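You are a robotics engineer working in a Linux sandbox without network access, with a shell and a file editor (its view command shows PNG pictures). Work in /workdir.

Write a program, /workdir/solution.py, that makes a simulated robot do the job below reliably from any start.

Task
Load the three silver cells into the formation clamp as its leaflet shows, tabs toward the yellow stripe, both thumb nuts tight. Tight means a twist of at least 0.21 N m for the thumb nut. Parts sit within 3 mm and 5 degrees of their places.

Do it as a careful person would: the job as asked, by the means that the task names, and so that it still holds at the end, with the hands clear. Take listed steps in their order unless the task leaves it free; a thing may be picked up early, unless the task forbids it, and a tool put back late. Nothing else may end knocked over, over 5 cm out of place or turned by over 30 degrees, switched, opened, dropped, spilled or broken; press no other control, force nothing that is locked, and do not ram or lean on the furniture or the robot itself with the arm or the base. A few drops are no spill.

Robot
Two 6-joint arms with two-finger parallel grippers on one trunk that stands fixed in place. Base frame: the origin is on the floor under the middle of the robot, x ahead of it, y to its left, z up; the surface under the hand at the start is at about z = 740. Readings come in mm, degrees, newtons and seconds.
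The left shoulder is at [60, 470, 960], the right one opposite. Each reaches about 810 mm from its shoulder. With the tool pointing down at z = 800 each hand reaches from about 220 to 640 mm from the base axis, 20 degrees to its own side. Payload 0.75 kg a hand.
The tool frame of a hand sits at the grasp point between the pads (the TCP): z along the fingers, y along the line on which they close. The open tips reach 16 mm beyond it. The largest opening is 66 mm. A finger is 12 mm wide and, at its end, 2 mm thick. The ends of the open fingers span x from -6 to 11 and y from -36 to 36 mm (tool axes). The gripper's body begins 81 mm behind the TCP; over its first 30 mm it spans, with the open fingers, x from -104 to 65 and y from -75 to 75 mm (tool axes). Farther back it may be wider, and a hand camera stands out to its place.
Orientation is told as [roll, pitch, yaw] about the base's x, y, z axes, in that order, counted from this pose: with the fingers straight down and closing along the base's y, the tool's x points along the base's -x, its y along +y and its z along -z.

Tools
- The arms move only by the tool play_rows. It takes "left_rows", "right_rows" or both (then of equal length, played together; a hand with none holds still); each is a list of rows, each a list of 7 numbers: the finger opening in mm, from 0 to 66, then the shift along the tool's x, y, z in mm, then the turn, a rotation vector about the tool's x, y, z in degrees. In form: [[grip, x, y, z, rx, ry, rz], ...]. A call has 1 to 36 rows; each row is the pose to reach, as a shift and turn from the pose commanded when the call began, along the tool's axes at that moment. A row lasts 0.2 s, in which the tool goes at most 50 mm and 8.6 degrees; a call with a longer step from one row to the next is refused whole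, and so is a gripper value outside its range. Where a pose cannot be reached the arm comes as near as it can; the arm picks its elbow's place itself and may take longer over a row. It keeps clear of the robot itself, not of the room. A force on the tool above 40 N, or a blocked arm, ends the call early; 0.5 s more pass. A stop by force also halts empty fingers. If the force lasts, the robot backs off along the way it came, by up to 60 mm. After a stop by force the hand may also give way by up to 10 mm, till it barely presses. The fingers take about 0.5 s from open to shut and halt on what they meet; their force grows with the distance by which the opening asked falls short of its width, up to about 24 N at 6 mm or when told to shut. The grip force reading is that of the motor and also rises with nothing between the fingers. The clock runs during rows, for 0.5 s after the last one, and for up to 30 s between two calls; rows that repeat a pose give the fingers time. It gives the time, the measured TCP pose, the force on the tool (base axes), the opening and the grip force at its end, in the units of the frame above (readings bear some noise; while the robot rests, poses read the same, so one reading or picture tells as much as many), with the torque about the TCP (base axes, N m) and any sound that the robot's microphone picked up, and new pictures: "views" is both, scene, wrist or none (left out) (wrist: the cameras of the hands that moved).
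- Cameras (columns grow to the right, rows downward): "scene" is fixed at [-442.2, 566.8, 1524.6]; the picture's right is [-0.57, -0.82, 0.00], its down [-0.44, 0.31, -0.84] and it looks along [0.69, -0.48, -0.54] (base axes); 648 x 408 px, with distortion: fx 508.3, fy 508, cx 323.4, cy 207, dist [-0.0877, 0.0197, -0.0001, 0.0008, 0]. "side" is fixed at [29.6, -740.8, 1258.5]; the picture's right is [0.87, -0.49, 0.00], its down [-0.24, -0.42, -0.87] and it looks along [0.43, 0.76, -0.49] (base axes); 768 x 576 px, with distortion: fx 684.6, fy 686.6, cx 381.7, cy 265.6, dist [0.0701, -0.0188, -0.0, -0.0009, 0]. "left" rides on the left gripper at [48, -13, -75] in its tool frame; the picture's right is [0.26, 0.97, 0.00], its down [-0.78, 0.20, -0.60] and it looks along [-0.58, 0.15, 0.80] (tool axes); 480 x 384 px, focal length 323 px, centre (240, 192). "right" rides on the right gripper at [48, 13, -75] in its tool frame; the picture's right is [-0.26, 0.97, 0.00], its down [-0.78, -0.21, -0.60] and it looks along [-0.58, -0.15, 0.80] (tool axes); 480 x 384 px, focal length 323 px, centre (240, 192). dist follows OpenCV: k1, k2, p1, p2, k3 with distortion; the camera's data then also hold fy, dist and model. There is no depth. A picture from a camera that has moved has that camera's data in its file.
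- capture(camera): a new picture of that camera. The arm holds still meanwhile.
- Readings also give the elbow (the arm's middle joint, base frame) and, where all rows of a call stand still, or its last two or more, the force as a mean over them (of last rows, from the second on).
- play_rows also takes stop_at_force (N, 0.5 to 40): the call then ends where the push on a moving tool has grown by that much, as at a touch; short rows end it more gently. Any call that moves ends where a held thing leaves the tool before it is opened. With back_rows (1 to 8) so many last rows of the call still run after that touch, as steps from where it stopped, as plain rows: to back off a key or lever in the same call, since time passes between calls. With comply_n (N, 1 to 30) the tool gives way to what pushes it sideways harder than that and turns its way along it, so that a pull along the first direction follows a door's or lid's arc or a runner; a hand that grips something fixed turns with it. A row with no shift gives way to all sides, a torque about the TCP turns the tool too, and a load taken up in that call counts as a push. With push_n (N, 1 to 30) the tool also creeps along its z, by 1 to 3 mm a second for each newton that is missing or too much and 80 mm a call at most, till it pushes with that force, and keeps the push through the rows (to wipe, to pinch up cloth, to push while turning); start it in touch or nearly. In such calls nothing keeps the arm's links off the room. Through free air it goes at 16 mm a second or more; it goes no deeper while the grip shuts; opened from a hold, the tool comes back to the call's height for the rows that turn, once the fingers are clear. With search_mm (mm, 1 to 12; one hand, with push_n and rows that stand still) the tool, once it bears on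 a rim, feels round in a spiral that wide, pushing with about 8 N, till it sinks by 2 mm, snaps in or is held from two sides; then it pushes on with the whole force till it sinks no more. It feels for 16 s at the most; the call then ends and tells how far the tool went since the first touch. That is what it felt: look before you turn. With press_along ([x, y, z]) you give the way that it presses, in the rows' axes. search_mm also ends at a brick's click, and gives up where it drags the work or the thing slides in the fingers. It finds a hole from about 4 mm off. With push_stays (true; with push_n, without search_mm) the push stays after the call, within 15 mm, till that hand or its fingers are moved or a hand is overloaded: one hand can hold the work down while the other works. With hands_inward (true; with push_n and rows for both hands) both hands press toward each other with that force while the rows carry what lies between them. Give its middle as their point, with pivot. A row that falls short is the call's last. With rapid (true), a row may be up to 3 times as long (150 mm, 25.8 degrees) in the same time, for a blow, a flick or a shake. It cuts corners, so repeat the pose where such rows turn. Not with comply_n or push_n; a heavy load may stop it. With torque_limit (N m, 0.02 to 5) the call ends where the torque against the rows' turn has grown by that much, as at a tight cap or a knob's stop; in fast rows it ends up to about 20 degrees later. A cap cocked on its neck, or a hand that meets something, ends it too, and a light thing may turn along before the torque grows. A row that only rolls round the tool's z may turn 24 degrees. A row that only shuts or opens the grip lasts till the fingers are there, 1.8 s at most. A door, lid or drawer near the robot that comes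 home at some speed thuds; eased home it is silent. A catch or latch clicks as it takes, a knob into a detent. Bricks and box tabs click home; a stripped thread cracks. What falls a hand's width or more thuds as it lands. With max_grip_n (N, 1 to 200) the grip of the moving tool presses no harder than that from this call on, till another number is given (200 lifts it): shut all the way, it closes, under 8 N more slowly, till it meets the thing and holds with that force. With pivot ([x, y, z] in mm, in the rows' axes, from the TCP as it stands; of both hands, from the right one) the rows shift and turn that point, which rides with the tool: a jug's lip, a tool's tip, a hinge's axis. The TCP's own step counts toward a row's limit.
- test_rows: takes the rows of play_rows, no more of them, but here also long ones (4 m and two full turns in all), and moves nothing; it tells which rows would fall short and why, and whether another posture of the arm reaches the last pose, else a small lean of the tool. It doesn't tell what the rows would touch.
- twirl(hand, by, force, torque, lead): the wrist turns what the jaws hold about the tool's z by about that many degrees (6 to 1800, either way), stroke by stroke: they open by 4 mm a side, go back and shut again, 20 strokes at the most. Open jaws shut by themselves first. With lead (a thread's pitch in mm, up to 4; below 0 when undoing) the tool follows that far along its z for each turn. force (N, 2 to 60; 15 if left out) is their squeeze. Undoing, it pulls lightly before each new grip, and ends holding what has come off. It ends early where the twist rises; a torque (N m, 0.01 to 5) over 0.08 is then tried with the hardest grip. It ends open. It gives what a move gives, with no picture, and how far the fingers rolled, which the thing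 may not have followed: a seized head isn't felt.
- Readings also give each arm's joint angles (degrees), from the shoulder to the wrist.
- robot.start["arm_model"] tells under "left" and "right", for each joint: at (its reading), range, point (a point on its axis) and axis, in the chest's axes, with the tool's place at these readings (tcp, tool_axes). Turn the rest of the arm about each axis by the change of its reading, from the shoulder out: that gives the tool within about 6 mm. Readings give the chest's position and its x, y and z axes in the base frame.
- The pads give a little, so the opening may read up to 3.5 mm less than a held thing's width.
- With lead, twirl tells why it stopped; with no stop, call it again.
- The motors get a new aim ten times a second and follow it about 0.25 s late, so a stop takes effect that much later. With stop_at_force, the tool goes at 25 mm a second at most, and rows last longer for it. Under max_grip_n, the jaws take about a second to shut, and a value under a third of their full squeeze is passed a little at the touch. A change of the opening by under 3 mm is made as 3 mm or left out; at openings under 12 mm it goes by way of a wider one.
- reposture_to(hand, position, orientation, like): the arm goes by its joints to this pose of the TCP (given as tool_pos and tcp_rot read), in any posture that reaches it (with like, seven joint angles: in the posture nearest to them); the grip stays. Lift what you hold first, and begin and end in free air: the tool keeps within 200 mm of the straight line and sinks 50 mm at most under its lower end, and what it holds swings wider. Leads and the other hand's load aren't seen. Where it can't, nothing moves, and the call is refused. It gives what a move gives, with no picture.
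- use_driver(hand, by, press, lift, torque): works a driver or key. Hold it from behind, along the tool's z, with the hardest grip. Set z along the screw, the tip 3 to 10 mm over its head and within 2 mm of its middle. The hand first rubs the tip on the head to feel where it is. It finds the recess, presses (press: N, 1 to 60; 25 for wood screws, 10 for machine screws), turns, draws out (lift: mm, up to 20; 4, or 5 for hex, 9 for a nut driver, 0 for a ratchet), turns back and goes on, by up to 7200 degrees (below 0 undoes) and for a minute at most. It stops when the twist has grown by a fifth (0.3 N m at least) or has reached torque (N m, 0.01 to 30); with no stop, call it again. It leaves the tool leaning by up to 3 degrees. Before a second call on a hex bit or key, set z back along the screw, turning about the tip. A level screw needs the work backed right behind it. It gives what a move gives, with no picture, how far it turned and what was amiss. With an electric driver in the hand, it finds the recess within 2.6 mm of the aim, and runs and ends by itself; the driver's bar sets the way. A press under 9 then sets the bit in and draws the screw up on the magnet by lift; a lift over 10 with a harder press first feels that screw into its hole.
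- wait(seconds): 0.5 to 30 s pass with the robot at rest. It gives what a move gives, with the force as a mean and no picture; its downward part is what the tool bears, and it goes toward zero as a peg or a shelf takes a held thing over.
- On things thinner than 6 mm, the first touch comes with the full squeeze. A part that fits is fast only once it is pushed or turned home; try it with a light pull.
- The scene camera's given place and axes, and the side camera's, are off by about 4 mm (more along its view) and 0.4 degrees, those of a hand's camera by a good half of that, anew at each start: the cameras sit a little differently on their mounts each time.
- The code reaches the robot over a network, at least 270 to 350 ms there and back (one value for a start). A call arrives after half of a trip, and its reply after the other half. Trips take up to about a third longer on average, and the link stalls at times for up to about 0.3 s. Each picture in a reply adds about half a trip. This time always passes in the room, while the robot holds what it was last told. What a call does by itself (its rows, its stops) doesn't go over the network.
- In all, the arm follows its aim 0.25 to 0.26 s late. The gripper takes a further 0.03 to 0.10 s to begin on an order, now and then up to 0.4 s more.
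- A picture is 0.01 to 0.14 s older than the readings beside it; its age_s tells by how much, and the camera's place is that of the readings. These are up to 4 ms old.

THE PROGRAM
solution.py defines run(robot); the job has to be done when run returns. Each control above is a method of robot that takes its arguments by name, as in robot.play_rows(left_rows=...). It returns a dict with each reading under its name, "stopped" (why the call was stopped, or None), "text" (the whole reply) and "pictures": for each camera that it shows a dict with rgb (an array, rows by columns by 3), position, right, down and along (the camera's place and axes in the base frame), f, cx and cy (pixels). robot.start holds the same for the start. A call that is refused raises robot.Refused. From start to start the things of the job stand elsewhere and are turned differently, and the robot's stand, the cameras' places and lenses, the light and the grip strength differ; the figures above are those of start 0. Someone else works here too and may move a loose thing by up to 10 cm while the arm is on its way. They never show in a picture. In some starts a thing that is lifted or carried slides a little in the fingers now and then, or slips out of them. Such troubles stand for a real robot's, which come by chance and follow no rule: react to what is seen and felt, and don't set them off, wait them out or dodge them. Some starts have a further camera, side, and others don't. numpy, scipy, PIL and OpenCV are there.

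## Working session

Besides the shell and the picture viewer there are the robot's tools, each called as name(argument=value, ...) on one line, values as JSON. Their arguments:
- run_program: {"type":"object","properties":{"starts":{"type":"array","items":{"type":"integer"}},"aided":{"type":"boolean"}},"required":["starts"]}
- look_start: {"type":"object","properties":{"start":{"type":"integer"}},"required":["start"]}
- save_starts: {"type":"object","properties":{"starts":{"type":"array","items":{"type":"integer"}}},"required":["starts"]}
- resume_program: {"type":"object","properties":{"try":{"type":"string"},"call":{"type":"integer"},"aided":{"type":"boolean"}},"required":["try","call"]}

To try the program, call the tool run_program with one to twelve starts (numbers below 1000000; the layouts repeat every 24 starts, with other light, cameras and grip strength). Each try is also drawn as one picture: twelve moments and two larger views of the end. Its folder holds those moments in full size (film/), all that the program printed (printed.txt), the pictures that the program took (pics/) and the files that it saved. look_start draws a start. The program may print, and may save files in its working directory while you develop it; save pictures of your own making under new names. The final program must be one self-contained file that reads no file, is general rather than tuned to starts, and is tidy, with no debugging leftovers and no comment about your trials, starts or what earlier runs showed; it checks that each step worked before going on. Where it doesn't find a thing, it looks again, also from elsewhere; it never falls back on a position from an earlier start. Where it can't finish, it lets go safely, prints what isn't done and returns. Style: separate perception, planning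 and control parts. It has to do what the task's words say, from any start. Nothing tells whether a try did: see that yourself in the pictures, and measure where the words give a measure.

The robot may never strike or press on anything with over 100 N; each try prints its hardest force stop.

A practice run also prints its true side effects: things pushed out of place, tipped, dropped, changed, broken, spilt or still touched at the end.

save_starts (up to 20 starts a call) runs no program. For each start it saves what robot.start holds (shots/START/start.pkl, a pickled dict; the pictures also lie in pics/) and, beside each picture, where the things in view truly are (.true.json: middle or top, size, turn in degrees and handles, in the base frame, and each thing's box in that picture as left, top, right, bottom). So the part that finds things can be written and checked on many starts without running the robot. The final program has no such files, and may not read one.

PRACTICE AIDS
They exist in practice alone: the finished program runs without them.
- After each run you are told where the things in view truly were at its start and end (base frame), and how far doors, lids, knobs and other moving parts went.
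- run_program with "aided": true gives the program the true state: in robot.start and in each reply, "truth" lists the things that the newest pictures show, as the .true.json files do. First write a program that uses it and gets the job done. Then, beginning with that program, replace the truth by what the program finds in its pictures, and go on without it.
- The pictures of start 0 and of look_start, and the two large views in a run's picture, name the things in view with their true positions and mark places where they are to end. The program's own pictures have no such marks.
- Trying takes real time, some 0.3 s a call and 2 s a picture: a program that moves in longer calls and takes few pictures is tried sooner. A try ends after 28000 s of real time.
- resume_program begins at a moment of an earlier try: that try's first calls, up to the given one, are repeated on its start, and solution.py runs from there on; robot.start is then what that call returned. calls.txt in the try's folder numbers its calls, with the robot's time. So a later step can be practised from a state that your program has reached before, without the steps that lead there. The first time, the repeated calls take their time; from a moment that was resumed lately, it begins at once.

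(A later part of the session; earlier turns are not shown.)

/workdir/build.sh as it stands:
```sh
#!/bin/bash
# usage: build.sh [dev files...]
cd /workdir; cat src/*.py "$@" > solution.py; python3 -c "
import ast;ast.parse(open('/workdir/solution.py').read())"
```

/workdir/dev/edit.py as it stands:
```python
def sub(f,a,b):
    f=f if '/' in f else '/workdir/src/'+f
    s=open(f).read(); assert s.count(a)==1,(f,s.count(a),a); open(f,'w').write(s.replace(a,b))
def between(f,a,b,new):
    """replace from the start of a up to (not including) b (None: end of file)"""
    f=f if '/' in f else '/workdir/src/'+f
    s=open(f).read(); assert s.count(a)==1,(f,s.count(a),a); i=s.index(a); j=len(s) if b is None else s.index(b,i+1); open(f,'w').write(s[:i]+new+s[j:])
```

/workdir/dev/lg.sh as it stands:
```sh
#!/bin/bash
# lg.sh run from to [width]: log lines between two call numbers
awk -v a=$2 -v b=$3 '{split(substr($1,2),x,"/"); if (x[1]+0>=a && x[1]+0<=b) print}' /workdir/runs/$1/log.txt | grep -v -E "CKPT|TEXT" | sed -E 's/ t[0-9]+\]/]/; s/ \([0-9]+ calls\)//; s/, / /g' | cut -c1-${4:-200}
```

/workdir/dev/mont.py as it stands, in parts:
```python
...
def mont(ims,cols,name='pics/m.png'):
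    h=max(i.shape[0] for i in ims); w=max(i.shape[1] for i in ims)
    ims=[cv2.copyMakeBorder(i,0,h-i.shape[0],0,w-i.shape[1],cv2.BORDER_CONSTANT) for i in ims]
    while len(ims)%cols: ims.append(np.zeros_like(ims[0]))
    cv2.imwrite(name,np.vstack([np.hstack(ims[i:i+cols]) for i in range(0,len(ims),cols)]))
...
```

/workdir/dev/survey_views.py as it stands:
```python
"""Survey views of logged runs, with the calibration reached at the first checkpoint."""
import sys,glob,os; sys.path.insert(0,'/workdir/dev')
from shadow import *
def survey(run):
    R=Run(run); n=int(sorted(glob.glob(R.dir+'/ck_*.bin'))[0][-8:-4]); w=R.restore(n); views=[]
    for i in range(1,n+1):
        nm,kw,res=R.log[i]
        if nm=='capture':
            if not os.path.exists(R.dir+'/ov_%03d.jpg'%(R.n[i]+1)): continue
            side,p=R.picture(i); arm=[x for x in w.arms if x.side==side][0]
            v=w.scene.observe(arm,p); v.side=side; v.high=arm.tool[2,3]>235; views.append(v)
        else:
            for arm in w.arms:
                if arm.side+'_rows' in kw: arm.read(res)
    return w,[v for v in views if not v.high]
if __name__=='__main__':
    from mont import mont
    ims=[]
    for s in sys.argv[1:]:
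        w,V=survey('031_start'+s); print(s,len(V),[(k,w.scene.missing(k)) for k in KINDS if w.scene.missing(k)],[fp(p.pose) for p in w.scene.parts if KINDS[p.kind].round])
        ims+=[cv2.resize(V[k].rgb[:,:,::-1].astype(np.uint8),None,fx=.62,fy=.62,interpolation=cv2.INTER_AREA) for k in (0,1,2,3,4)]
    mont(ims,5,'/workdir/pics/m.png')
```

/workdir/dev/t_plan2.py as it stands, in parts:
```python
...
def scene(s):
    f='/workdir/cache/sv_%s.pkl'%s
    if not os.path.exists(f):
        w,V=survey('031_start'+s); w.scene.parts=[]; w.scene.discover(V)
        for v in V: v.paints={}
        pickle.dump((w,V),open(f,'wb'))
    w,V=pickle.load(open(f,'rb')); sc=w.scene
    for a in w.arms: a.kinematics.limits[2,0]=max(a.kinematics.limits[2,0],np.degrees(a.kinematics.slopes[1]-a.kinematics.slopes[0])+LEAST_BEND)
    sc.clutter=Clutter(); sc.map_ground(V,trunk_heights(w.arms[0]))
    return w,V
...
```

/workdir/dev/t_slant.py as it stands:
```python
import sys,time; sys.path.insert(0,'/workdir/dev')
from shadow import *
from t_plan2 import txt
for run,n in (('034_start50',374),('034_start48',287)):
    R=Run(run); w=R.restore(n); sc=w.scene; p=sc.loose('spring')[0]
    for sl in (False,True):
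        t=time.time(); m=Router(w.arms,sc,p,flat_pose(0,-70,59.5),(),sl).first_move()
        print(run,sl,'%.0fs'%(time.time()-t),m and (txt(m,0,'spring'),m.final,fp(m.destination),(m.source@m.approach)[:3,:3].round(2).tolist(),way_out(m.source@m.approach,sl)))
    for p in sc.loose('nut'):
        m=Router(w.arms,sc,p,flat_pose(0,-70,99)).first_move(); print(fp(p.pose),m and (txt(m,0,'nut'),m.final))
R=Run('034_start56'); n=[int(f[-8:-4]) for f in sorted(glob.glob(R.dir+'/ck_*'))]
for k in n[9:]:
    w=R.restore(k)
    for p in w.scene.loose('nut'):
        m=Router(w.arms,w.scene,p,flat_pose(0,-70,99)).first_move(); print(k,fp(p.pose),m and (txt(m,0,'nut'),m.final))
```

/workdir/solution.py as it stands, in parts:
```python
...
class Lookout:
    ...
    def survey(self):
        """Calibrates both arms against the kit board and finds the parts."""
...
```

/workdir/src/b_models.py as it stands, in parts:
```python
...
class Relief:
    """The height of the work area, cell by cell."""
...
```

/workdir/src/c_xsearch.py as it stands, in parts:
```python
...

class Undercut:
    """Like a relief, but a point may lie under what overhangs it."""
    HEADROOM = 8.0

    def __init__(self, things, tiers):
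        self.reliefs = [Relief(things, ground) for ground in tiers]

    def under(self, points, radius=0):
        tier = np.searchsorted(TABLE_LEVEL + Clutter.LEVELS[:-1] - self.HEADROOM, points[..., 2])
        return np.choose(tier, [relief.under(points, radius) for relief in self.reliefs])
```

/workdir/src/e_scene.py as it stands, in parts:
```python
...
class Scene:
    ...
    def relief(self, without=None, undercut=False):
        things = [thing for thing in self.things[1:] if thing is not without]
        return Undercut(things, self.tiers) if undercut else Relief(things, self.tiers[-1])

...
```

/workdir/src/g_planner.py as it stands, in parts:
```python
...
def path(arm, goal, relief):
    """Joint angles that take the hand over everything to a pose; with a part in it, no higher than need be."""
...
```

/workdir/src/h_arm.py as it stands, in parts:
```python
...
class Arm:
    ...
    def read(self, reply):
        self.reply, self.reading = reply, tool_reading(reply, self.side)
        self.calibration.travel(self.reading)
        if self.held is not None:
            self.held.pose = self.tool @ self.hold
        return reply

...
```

```bash
cd /workdir && python3 - <<'E'
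import sys; sys.path.insert(0,'dev')
from edit import *
between('c_xsearch.py','class Undercut:','    def under(self, points, radius=0):\n        tier','''class Undercut:
    """Like a relief, but a point may lie under what overhangs it, and no margin is kept round the clutter."""
    HEADROOM = 8.0

    def __init__(self, things, tiers):
        disc = cv2.getStructuringElement(cv2.MORPH_ELLIPSE, (9, 9))
        self.reliefs = [Relief(things, cv2.erode(ground, disc)) for ground in tiers]

''')
sub('e_scene.py','''return Undercut(things, self.tiers) if undercut''','''return Undercut([self.board] + things, self.tiers) if undercut''')
E
./build.sh; python3 dev/t_slant2.py | cut -c1-220; python3 dev/t_slant.py | head -7
```

```text
[-0.28  0.27]
[('r', 48, np.float64(19.5)), ('r', 40, np.float64(14.2)), ('r', 32, np.float64(4.8)), ('r', 40, np.float64(6.1))]
('[9]R32', True, '(0.0 -70.0 59.5 y90.0 t0.0)', [[0.74, -0.48, 0.46], [-0.41, -0.88, -0.26], [0.53, 0.0, -0.85]], array([-1.14,  0.63,  1.  ]))
[('r', 48, np.float64(19.5)), ('r', 40, np.float64(14.2)), ('r', 32, np.float64(15.9)), ('r', 24, np.float64(9.8)), ('r', 32, np.float64(4.8)), ('r', 40, np.float64(4.6))]
('[9]R32', True, '(0.0 -70.0 59.5 y90.0 t0.0)', [[0.73, -0.5, 0.46], [-0.42, -0.87, -0.26], [0.53, 0.0, -0.85]], array([-1.13,  0.65,  1.  ]))
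1 24     1/ x /  1/ x     1/ x /  1/ x     1/ x /  1/  0    1/ x /  1/  0    1/ x /  1/  0    1/  8/  1/  0   x / x / x /  0   x / x / x /  0   x / x / x /  2   x / x / x / x     1/ x /  1/ x  [ 17.  23. 135. -68.  18. -
1 32     2/ x /  2/ x     2/ x /  2/ x     2/ x /  2/  0    2/ x /  2/  0    2/  8/  2/  0    2/  2/  2/  0    2/  2/  2/  0   x / x / x /  2   x / x / x /  2    2/ x /  2/ x     2/ x /  2/ x  [ 21.  25. 138. -93.  24. -
1 40     3/ x /  3/ x     3/ x /  3/ x     3/ x /  3/  0    3/ x /  3/  0    3/  2/  3/  0    3/  1/  3/  0    3/  1/  3/ x     3/  2/  3/ x    x / x / x / x     3/ x /  3/ x     3/ x /  3/ x  [  25.   28.  140. -104.   
1 48     5/ x /  5/ x     5/ x /  5/ x     5/ x /  5/  0    5/ x /  5/  0    5/ x /  5/  0    5/ x /  5/  0    5/ x /  5/ x     5/ x /  5/ x    x / x / x / x     5/ x /  5/ x     5/ x /  5/ x  [  29.   32.  141. -109.   
1 56     7/ x /  7/ x     7/ x /  7/ x     7/ x /  7/ x     7/ x /  7/ x     7/ x /  7/  2    7/ x /  7/  2    7/ x /  7/ x     7/ x /  7/ x    x / x / x / x     7/ x /  7/ x     7/ x /  7/ x  [  33.   37.  141. -110.   
1 64    13/ x / 13/ x    13/ x / 13/ x    13/ x / 13/ x    13/ x / 13/ x    13/ x / 13/ x    13/ x / 13/ x    13/ x / 13/ x    13/ x / 13/ x    x / x / x / x    13/ x / 13/ x    13/ x / 13/ x  [  36.   43.  140. -109.   
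-1 24     4/ x /  4/ x     4/ x /  4/ x     4/ x /  4/  2    4/ x /  4/  0    4/ x /  4/  0    4/ x /  4/  0   x / x / x /  0   x / x / x /  0   x / x / x /  8   x / x / x / x     4/ x /  4/ x  [ 17.  23. 135. -68.  18. 
-1 32     7/ x /  7/ x     7/ x /  7/ x     7/ x /  7/  0    7/ x /  7/  0    7/ x /  7/  0    7/  8/  7/  0    7/  8/  7/  0   x / x / x /  0   x / x / x /  2    7/ x /  7/ x     7/ x /  7/ x  [ 21.  24. 138. -93.  24. 
-1 40    11/ x / 11/ x    11/ x / 11/ x    11/ x / 11/  0   11/ x / 11/  0   11/  8/ 11/  0   11/  2/ 11/  0   x /  2/ 11/  0   x /  8/ x /  0   x / x / x /  0   x / x / x / x    11/ x / 11/ x  [  25.   27.  140. -105.  
-1 48    15/ x / 15/ x    15/ x / 15/ x    15/ x / 15/  0   15/ x / 15/  0   15/  2/ 15/  0   x /  1/ 15/  0   x /  1/ x /  0   x /  2/ x /  0   x / x / x /  0   x / x / x / x    x / x / x / x  [  29.   31.  141. -109.  
-1 56    22/ x / 22/ x    22/ x / 22/ x    22/ x / 22/  0   22/ x / 22/  0   x / x / 22/  0   x / x / x /  0   x /  1/ x /  0   x /  0/ x /  0   x /  8/ x /  0   x / x / x / x    x / x / x / x  [  33.   37.  141. -111.  
-1 64    33/ x / 33/ x    33/ x / 33/ x    33/ x / 33/  0   33/ x / 33/  0   x / x / x /  0   x / x / x / x    x / x / x / x    x / x / x / x    x / x / x / x    x / x / x / x    x / x / x / x  [  36.   43.  140. -110.  
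034_start50 False 1s None
034_start50 True 5s ('[6]R24', True, '(0.0 -70.0 59.5 y90.0 t0.0)', [[0.58, -0.77, 0.26], [-0.71, -0.64, -0.31], [0.41, -0.0, -0.91]], array([-0.83,  1.  ,  1.  ]))
(-29.1 -278.2 -0.2 y-58.0 t0.1) ('[0]R0', True)
(129.1 -267.9 -0.1 y-6.4 t0.0) ('[0]R0', True)
034_start48 False 1s None
034_start48 True 5s ('[9]R32', True, '(0.0 -70.0 59.5 y90.0 t0.0)', [[0.74, -0.48, 0.46], [-0.41, -0.88, -0.26], [0.53, 0.0, -0.85]], array([-1.14,  0.63,  1.  ]))
(144.4 -257.3 -0.0 y-8.1 t0.0) ('[0]R8', True)
```

```bash
cd /workdir && python3 - <<'E'
import sys; sys.path.insert(0,'dev')
from edit import *
sub('/workdir/dev/t_plan2.py',"survey('031_start'+s)","survey(glob.glob('/workdir/runs/03[134]_start'+s)[0].split('/')[-1])")
E
mkdir -p /tmp/frozen && cp solution.py /tmp/frozen/ && (python3 dev/t_plan2.py $(seq 36 47) > /tmp/pA.txt 2>&1 &) ; (python3 dev/t_plan2.py $(seq 48 59) > /tmp/pB.txt 2>&1 &) ; sleep 5; dev/lg.sh 034_start58 215 300 170 | grep -v held | head -40; python3 - <<'E'
import sys; sys.path.insert(0,'/workdir/dev')
import glob,cv2
from mont import mont
P=sorted(glob.glob('/workdir/runs/034_start58/pics/*.png')+glob.glob('/workdir/runs/034_start58/pics/*.jpg'),key=lambda p:int(p.split('/')[-1].split('_')[0])); P=[p for p in P if not p.split('/')[-1].startswith('000')]
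mont([cv2.imread(p) for p in P[79:87]],4,'/workdir/pics/m.png')
E
```

```text
[215/76] look r (-1 -14 69) corr 0.3 0.3 1.4 bas 141/174 car 76/79 cel 85/97 pla 33/35 | bas(0.1 -0.2 -0.4 y-0.0 t0.1) car(0.5 -0.7 39.3 y0.0 t0.1)
[215/76] plan === plate right grip(0 -72 4.5) lean 28 skew 8 cost 24.8 final False (112.2 -0.5 0.1 y-0.1 t0.1) -> (-123.0 97.0 0.0 y0.0 t0.0)
[217/77] look r (115 -74 48) corr -0.1 -0.0 -0.2 bas 17/30 car 2/20 pla 104/104 | 
[218/77] glide [1.4 -0.4 1.6] [0.0 -0.3 -0.0]
[219/78] look r (113 -72 18) corr 0.0 -0.0 -0.1 pla 79/86 | 
[220/78] align True [-0.7 -0.5 -1.6] [0.2 0.3 -0.0]
[221/78] glide [-0.1 0.6 1.3] [0.2 -0.1 0.2]
[225/78] sink [0.1 0.8 1.3] [0.5 -0.3 -0.1] z=3.3 F=[-0.3 -1.2 7.2]
[227/78] set_grip (0 200) -> 31.7 f=25.8
[228/78] glide [-3.9 -2.0 -10.6] [-0.7 1.0 0.3]
[229/79] look r (108 -72 21) corr -0.0 -0.4 0.2 bas 16/19 car 1/16 pla 58/65 | pla(117.1 -4.0 14.4 y-8.2 t2.8)
[230/79] !!! SETBACK something slipped out of the right hand
[231/79] set_grip (np.float64(48.4),) -> 48.5 f=0.1
[232/79] glide [0.4 -0.3 -3.0] [-0.3 0.1 -0.1]
[233/80] look r (-46 -3 175) corr -0.1 0.1 0.6 boa 27/27 bas 177/289 car 57/73 car 18/18 cel 69/81 bar 114/130 | bas(0.4 -0.4 -0.4 y-0.2 t0.0) car(-0.2 -0.6 39.3 y-0.0 t0
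[233/80] discover 1.4s 
[233/80] recover !!! recovered
[236/81] look l (-64 140 139) corr 0.8 -0.7 0.5 boa 114/120 bas 247/375 car 60/67 car 35/58 cel 103/108 bar 42/52 spr 65/68 spr 64/68 nut 67/73 nut 68/86 | bas(0.4 -0.1 -
[238/82] look l (-111 104 135) corr 0.6 -0.6 -0.6 boa 84/84 bas 256/385 car 69/72 car 56/77 cel 96/116 bar 24/24 nut 85/93 | bas(0.5 -0.1 -0.3 y-0.1 t0.1) car(-0.3 -0.4 3
[240/83] look l (-119 46 141) corr 0.4 -0.0 -0.2 boa 58/58 bas 164/254 car 53/58 car 26/36 cel 113/116 | bas(0.6 -0.2 -0.3 y-0.1 t0.1) car(-0.2 -0.4 39.3 y-0.1 t0.1) car(
[240/83] discover 1.5s 
[243/84] look r (-110 -333 170) corr 0.5 -0.2 0.3 boa 98/102 bas 218/354 car 66/80 car 60/72 cel 71/92 bar 39/49 spr 66/68 spr 33/35 nut 65/65 nut 93/93 | bas(0.5 -0.2 -0
[245/85] look r (-193 -130 172) corr -0.3 0.1 0.5 boa 109/111 bas 80/121 car 17/19 bar 36/36 spr 68/68 spr 68/68 nut 44/50 | bas(0.4 -0.2 -0.3 y-0.2 t0.1)
[247/86] look r (-19 -127 182) corr 0.1 -0.0 0.7 boa 68/68 spr 48/68 nut 25/26 nut 81/106 | 
[249/87] look r (-52 -359 178) corr 0.6 -0.0 0.1 boa 44/45 nut 44/45 nut 40/40 | 
[251/88] look r (-95 -391 183) corr -0.2 -0.3 0.4 boa 31/33 spr 67/68 | 
[253/89] look r (-213 -300 208) corr -1.0 -0.1 0.0 boa 96/98 spr 68/68 spr 36/36 nut 87/93 nut 84/93 | 
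[256/90] look l (-89 336 171) corr 1.0 0.2 0.1 boa 168/173 bas 207/368 car 62/72 car 10/51 cel 85/102 bar 53/62 spr 25/25 spr 55/68 | bas(0.4 -0.2 -0.3 y-0.2 t0.1) car(-0
[258/91] look l (-205 42 181) corr -0.6 0.1 0.2 boa 125/125 bas 155/279 car 63/68 car 26/55 cel 134/144 bar 89/95 | bas(0.2 0.1 -0.3 y-0.1 t0.1) car(-0.3 -0.3 39.3 y-0.0 
[260/92] look l (-20 114 182) corr -0.0 -0.0 0.1 boa 84/85 bas 11/26 | 
[262/93] look l (-190 261 208) corr 0.0 -0.2 0.2 boa 111/111 | 
[262/93] discover 1.9s 
[265/94] look r (-135 -302 202) corr -0.3 0.4 -0.3 boa 127/129 bas 42/102 bar 86/116 spr 67/68 spr 53/55 nut 30/32 | bas(0.0 -0.2 -0.4 y-0.0 t0.1)
[267/95] look r (-218 -103 202) corr -0.9 -0.1 -0.2 boa 118/121 bas 258/371 car 71/71 car 77/83 cel 128/137 bar 58/96 spr 18/18 nut 12/18 | bas(-0.5 -0.2 -0.3 y-0.1 t0.1)
[269/96] look r (-47 -95 212) corr -0.1 0.1 0.4 boa 84/86 bas 102/128 car 18/21 spr 66/68 nut 93/93 nut 53/69 | bas(-0.3 -0.1 -0.3 y-0.1 t0.0)
[271/97] look r (-79 -331 202) corr 0.1 0.3 0.2 boa 86/89 nut 88/93 nut 89/93 | 
[273/98] look r (-117 -365 218) corr 0.0 -0.3 0.1 boa 105/106 spr 16/22 spr 67/68 nut 92/93 nut 93/93 | 
[275/99] look r (-238 -273 236) corr -1.0 -0.1 0.0 boa 112/115 bas 86/126 car 17/19 car 23/32 cel 28/42 spr 68/68 spr 67/68 nut 62/68 | bas(-0.3 -0.0 -0.3 y-0.1 t0.1) cel
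[278/100] look l (-118 364 199) corr 0.8 0.2 -0.5 boa 189/189 bas 87/145 car 42/47 car 1/36 cel 60/67 | bas(0.2 0.1 -0.4 y-0.3 t0.1) car(-0.6 -0.1 39.2 y-0.0 t0.2) cel(-1
[280/101] look l (-232 71 212) corr -0.8 0.9 0.1 boa 118/118 bas 44/104 bar 111/116 | bas(-0.1 0.0 -0.4 y-0.3 t0.1)
```

View /workdir/pics/m.png

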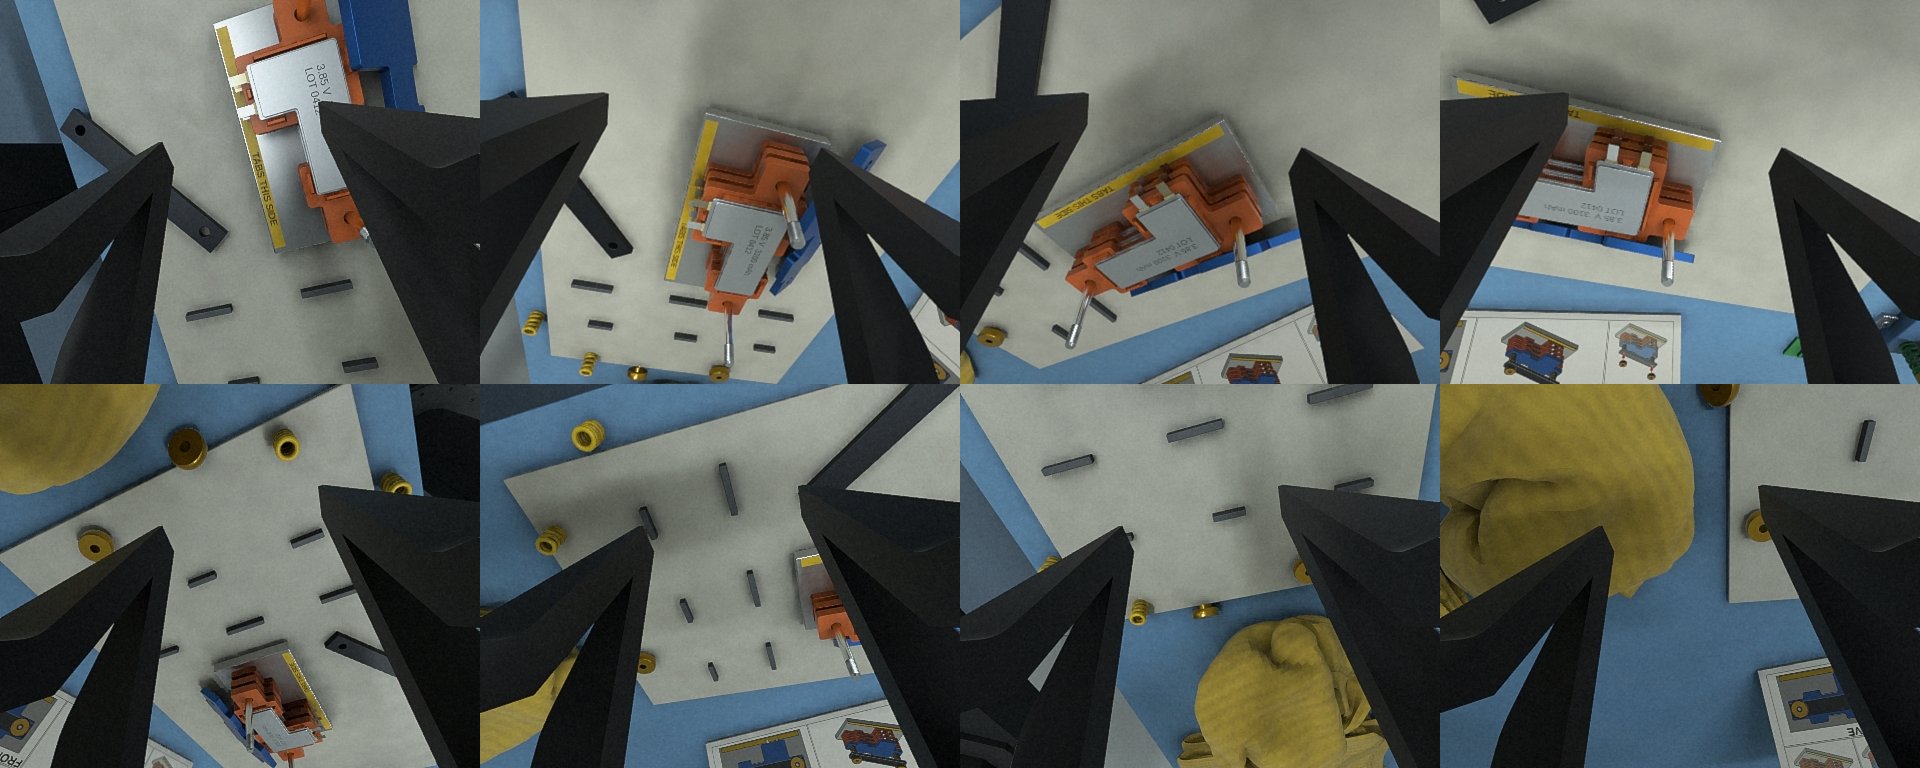

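```bash
cd /workdir && python3 - <<'E'
import glob,re
for d in sorted(glob.glob('runs/03[134]_*')):
    L=open(d+'/log.txt').read().split('\n')
    for i,l in enumerate(L):
        if 'plan ===' in l and ('72' in l.split('lean')[0].split('grip')[1] or 'plate' in l):
            out=[]
            for x in L[i+1:i+60]:
                if 'plan ===' in x or 'CKPT' in x or len(out)>=3: break
                if ' held ' in x: out.append(re.sub(r'.*change |, ',' ',x).split('open')[0].split('] [')[1])
                if 'SETBACK' in x: out.append('!!'+x.split('SETBACK')[1][:20])
            print(d[5:],re.sub(r' \(0 calls\)|plan === |skew 0 |\[.*t\d+\] |, 4.5|final ','',l).split('->')[0][:100],out)
E
cat /tmp/pA.txt /tmp/pB.txt
```

```text
031_start24 plate right grip(0, -72) lean 24 skew 4 cost 25.8 False (115.1 0.0 -2.5 y0.3 t9.7)  ['!! the right arm was s']
031_start24 plate right grip(0, -72) lean 32 cost 23.2 False (112.4 -0.1 -2.0 y-0.1 t2.0)  ['-0.4 -1.6 -0.1] ', '0.1 -0.6 0.2] ']
031_start24 plate right grip(0, -12.0) lean 16 cost 2.6 True (-66.3 -294.1 -0.0 y-90.2 t0.1)  ['-0.9 -0.0 0.5] ', '-0.2 -0.3 -0.3] ', '-0.2 -0.0 -0.1] ']
031_start25 plate right grip(0, -72) lean 28 skew 16 cost 28.0 False (114.2 0.2 -2.3 y0.1 t6.5)  ['!! the fingers did not']
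031_start25 plate right grip(0, -12.0) lean 36 skew 16 cost 17.9 True (112.1 0.1 -0.3 y-0.2 t0.7)  ['3.7 0.1 -0.0] ', '0.4 -0.1 0.3] ', '0.1 -0.1 0.1] ']
031_start26 plate right grip(-37, 30) lean 16 cost 5.1 True (112.0 -0.7 0.4 y0.0 t0.2)  ['-0.2 0.4 0.2] ', '-0.0 -0.1 -0.1] ', '-0.0 0.0 -0.0] ']
031_start27 plate right grip(0, -12.0) lean 40 skew 16 cost 22.8 True (112.2 -0.5 -0.0 y0.1 t0.4)  ['!! the fingers did not']
031_start27 plate right grip(0, -72) lean 36 skew 8 cost 27.3 False (112.1 0.2 0.5 y0.1 t0.3)  ['-0.7 -0.0 0.4] ', '-0.5 0.4 -0.1] ']Traceback (most recent call last):
  File "<stdin>", line 9, in <module>
IndexError: list index out of range
```

```bash
cd /workdir && python3 - <<'E'
import glob,re
for d in sorted(glob.glob('runs/03[134]_*')):
    L=open(d+'/log.txt').read().split('\n')
    for i,l in enumerate(L):
        if 'plan ===' in l and ('72' in l.split('lean')[0].split('grip')[1] or ('plate' in l and d[5:8]!='031')):
            out=[]
            for x in L[i+1:i+60]:
                if 'plan ===' in x or 'CKPT' in x or len(out)>=3: break
                if ' held ' in x and 'change' in x: out.append(x.split('] [')[-1].split(']')[0].replace(',',''))
                if 'SETBACK' in x: out.append('!!'+x.split('SETBACK')[1][:20])
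            print(d[5:].replace('_start','/'),re.sub(r' \(0 calls\)|plan === |skew 0 |\[.*t\d+\] |, 4.5|final |grip','',l).split('->')[0][:100],out)
E
cat /tmp/pA.txt /tmp/pB.txt
```

```text
031/24 plate right (0, -72) lean 24 skew 4 cost 25.8 False (115.1 0.0 -2.5 y0.3 t9.7)  ['!! the right arm was s']
031/24 plate right (0, -72) lean 32 cost 23.2 False (112.4 -0.1 -2.0 y-0.1 t2.0)  ['-0.4 -1.6 -0.1', '0.1 -0.6 0.2']
031/25 plate right (0, -72) lean 28 skew 16 cost 28.0 False (114.2 0.2 -2.3 y0.1 t6.5)  ['!! the fingers did not']
031/27 plate right (0, -72) lean 36 skew 8 cost 27.3 False (112.1 0.2 0.5 y0.1 t0.3)  ['-0.7 -0.0 0.4', '-0.5 0.4 -0.1']
031/28 plate right (0, -72) lean 20 skew 4 cost 23.2 False (114.9 -0.1 -3.1 y0.3 t6.6)  ['-0.1 -1.7 -0.3', '-0.2 1.8 -0.5']
031/32 plate right (0, -72) lean 32 skew 4 cost 28.0 False (114.7 -0.2 -2.8 y0.2 t8.5)  ['!! the right arm was s']
031/32 plate right (0, -72) lean 40 skew 8 cost 25.7 False (112.2 1.0 0.6 y-0.4 t0.4)  ['-1.1 -0.4 0.4', '0.3 -0.2 0.1']
031/35 plate right (0, -72) lean 32 skew 4 cost 28.2 False (115.5 0.9 -2.7 y-0.4 t8.0)  ['!! the right arm was s']
033/36 plate right (-37, 30) lean 16 cost 4.7 True (153.4 -23.7 0.2 y2.5 t0.1)  ['-0.1 0.5 -0.3', '0.1 -0.2 -0.0', '0.0 0.0 0.0']
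033/37 plate left (0, -12.0) lean 24 cost 10.9 False (87.4 50.8 -0.1 y-177.6 t0.1)  ['-0.6 0.2 -0.3', '-0.0 -0.1 0.1']
033/37 plate left (-37, 30) lean 12 cost 3.5 True (-91.8 250.0 -0.5 y90.2 t0.9)  ['-0.4 0.3 0.2', '-0.1 -0.1 -0.2', '-0.2 0.0 -0.1']
033/38 plate right (0, -12.0) lean 32 cost 7.6 True (111.2 0.1 0.2 y-0.0 t0.1)  ['0.2 -0.0 0.2', '-0.1 0.3 -0.0', '-0.1 -0.0 -0.1']
033/39 plate right (0, -12.0) lean 36 skew 9 cost 17.7 False (128.6 22.2 0.2 y-178.3 t0.2)  ['2.3 0.2 1.1', '0.5 0.0 0.3']
033/39 plate right (0, -12.0) lean 0 cost 0.0 True (-106.7 -267.1 -0.1 y89.5 t0.5)  ['-0.1 -0.3 0.1', '-0.1 -0.0 -0.0', '0.0 -0.1 -0.0']
033/40 plate right (0, -72) lean 28 skew 16 cost 25.0 False (111.6 0.2 0.3 y-0.1 t0.1)  ['-0.7 -2.1 0.2', '-0.0 -0.5 -0.1']
033/40 plate right (0, -12.0) lean 8 cost 0.6 True (-124.6 -252.7 -0.4 y89.5 t0.2)  ['0.2 -0.1 0.2', '-0.0 -0.2 -0.1', '-0.1 0.0 -0.1']
033/41 plate right (0, -72) lean 32 skew 8 cost 25.2 False (111.9 -0.3 0.2 y-0.1 t0.1)  ['-0.3 -1.0 -0.1', '-0.2 -0.0 -0.1']
033/41 plate right (0, -12.0) lean 20 cost 3.6 True (-149.5 138.7 -0.4 y-0.2 t0.8)  ['-0.2 0.4 0.7', '0.1 -0.1 0.1', '-0.0 -0.0 -0.0']
033/42 plate right (0, -12.0) lean 44 skew 9 cost 21.1 True (111.5 0.2 0.2 y-0.1 t0.1)  ['4.1 -0.4 0.8', '0.1 -0.2 0.2', '-0.0 -0.1 0.0']
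033/44 plate right (-37, 30) lean 12 cost 5.6 True (112.3 -0.3 0.4 y0.1 t0.3)  ['0.1 0.3 -0.2', '0.0 -0.1 -0.0', '-0.0 -0.0 -0.0']
033/45 plate right (0, -72) lean 32 skew 8 cost 28.8 False (112.2 0.1 0.1 y0.1 t0.1)  ['-0.7 -9.0 -0.3', '!! something slipped o']
033/45 plate right (0, -12.0) lean 20 skew 4 cost 9.0 True (64.7 -69.0 10.6 y-35.8 t9.7)  ['-3.0 -0.3 -1.2', '-0.7 0.2 -0.3', '-0.0 -0.0 -0.1']
033/46 plate right (-37, 30) lean 12 cost 4.4 True (112.3 -0.4 0.3 y0.0 t0.3)  ['-0.3 0.9 -0.4', '0.1 -0.4 0.1', '0.0 -0.1 -0.0']
033/47 plate right (-37, 30) lean 12 cost 5.2 True (111.8 -1.2 0.0 y-0.1 t0.0)  ['-0.3 0.4 0.8', '0.2 -0.4 0.0', '-0.0 -0.1 -0.0']
034/48 plate right (0, -12.0) lean 40 skew 9 cost 17.9 True (112.0 -0.3 0.2 y-0.1 t0.1)  ['3.3 0.0 1.3', '0.2 -0.0 0.3', '0.0 -0.0 0.1']
034/49 plate right (0, -12.0) lean 36 skew 16 cost 25.3 True (111.5 0.1 0.4 y-0.2 t0.2)  ['1.8 0.2 1.6', '0.1 -0.1 0.1', '0.2 -0.1 0.2']
034/50 plate right (-37, 30) lean 16 cost 6.8 True (112.1 -1.0 0.3 y0.0 t0.3)  ['-0.1 0.3 -0.4', '-0.1 0.2 -0.0', '0.1 -0.2 0.0']
034/51 plate right (0, -72) lean 36 skew 8 cost 26.1 False (111.6 -0.2 0.5 y-0.1 t0.1)  ['-1.1 -1.0 0.4', '-0.3 -3.1 -0.3']
034/51 plate right (0, -12.0) lean 20 cost 2.8 True (-106.8 -13.3 -0.8 y-0.6 t1.2)  ['0.1 0.0 0.1', '0.2 -0.1 0.1', '-0.1 0.1 -0.1']
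034/52 plate right (0, -12.0) lean 32 skew 8 cost 10.7 True (112.0 -0.2 0.1 y-0.0 t0.1)  ['-0.2 -0.0 0.8', '-0.2 0.4 -0.1', '0.0 -0.1 -0.0']
034/53 plate right (0, -12.0) lean 36 skew 16 cost 19.6 True (111.6 0.2 0.2 y0.1 t0.0)  ['1.1 0.6 -0.3', '0.7 0.2 0.5', '0.3 -0.2 0.3']
034/54 plate right (0, -12.0) lean 16 cost 3.7 True (112.4 -0.6 -0.0 y0.0 t0.1)  ['-0.1 0.3 0.4', '-0.1 0.1 -0.1', '0.0 0.0 0.0']
034/55 plate right (0, -12.0) lean 32 skew 8 cost 10.9 True (111.7 0.3 0.3 y-0.1 t0.2)  ['-0.4 -0.0 -0.1', '-0.0 0.2 0.1', '0.1 -0.2 0.0']
034/56 plate right (0, -72) lean 32 skew 8 cost 24.7 False (111.7 0.2 0.3 y-0.1 t0.1)  ['-0.4 -2.4 0.2', '0.3 -7.1 -0.3']
034/56 plate right (0, -12.0) lean 16 cost 3.4 True (-91.8 -279.6 -0.3 y120.0 t0.4)  ['-0.0 -0.2 0.5', '-0.2 -0.2 -0.1', '-0.1 -0.0 -0.1']
034/57 plate right (0, -12.0) lean 36 skew 16 cost 25.5 True (111.4 -0.1 0.2 y-0.1 t0.3)  ['2.2 0.1 1.0', '-0.7 -2.8 -0.4', '0.1 -0.1 0.0']
034/58 plate right (0, -72) lean 28 skew 8 cost 24.8 False (112.2 -0.5 0.1 y-0.1 t0.1)  ['0.2 -2.4 0.3', '!! something slipped o']
034/59 plate right (0, -12.0) lean 36 skew 16 cost 19.2 True (111.8 0.1 0.2 y0.1 t0.1)  ['1.5 0.2 -0.6', '0.9 -0.0 0.7', '0.7 -0.5 0.6']
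```

```bash
cd /workdir && for d in runs/034_*; do echo "$d $(tail -2 $d/printed.txt | head -1 | cut -c1-40) | $(grep -c . $d/calls.txt) calls | $(grep SETBACK $d/log.txt | sed -E 's/ t[0-9]+\]//; s/!!! SETBACK//; s/\/[0-9]+//' | grep -v torque | cut -c1-80 | head -8 | tr '\n' ';')"; done; cat /tmp/pA.txt /tmp/pB.txt
```

```text
runs/034_start48 Stopped: no spring was found within reac | 796 calls | [525  the spring is not where it was;[564  the spring is not where it was;[795  no spring was found within reach;
runs/034_start49 Done: the three cells are loaded and bot | 846 calls | 
runs/034_start50 Stopped: no spring was found within reac | 388 calls | [387  no spring was found within reach;
runs/034_start51 Done: the three cells are loaded and bot | 914 calls | [149  the carrier is not down on the stack;[395  the bar needs another grasp;[668  the nut is not where it was;
runs/034_start52 Done: the three cells are loaded and bot | 799 calls | [30  the carrier is not where it was;
runs/034_start53 Done: the three cells are loaded and bot | 879 calls | 
runs/034_start54 Done: the three cells are loaded and bot | 803 calls | [111  the carrier is not where it was;
runs/034_start55 Done: the three cells are loaded and bot | 862 calls | [109  the carrier is not where it was;
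runs/034_start56 Stopped: list index out of range. Not do | 485 calls | [126  the left arm does not reach so far;[467  a nut is not on its post;[474  the nut is not where it was;
runs/034_start57 Done: the three cells are loaded and bot | 879 calls | [115  the carrier is not where it was;[151  something slipped out of the right hand;
runs/034_start58 Stopped: no plate was found within reach | 436 calls | [230  something slipped out of the right hand;[435  no plate was found within reach;
runs/034_start59 Done: the three cells are loaded and bot | 789 calls | 
36 17s ca:[5]L0+R0 ce:[1]R0 ca:[6]L0+R4 ce:[1]R0 ca:[8]Ll4+R0 ce:[1]R0 pl:[5]Rl16 sp:[2]R8 sp:[1]R0 ba:[1]R0 nu:[3]R12 nu:[1]R12
48 22s ca:[6]Ll20 ce:[3]R16 ca:[6]Ll20 ce:[3]R16 ca:[7]Ll16 ce:[3]R16 pl:[18]R40s9 sp:[20]R33>48s12+L16 sp:[9]R32 ba:[3]R16 nu:[11]R16+L16 nu:[13]R18>36s24+R4
```

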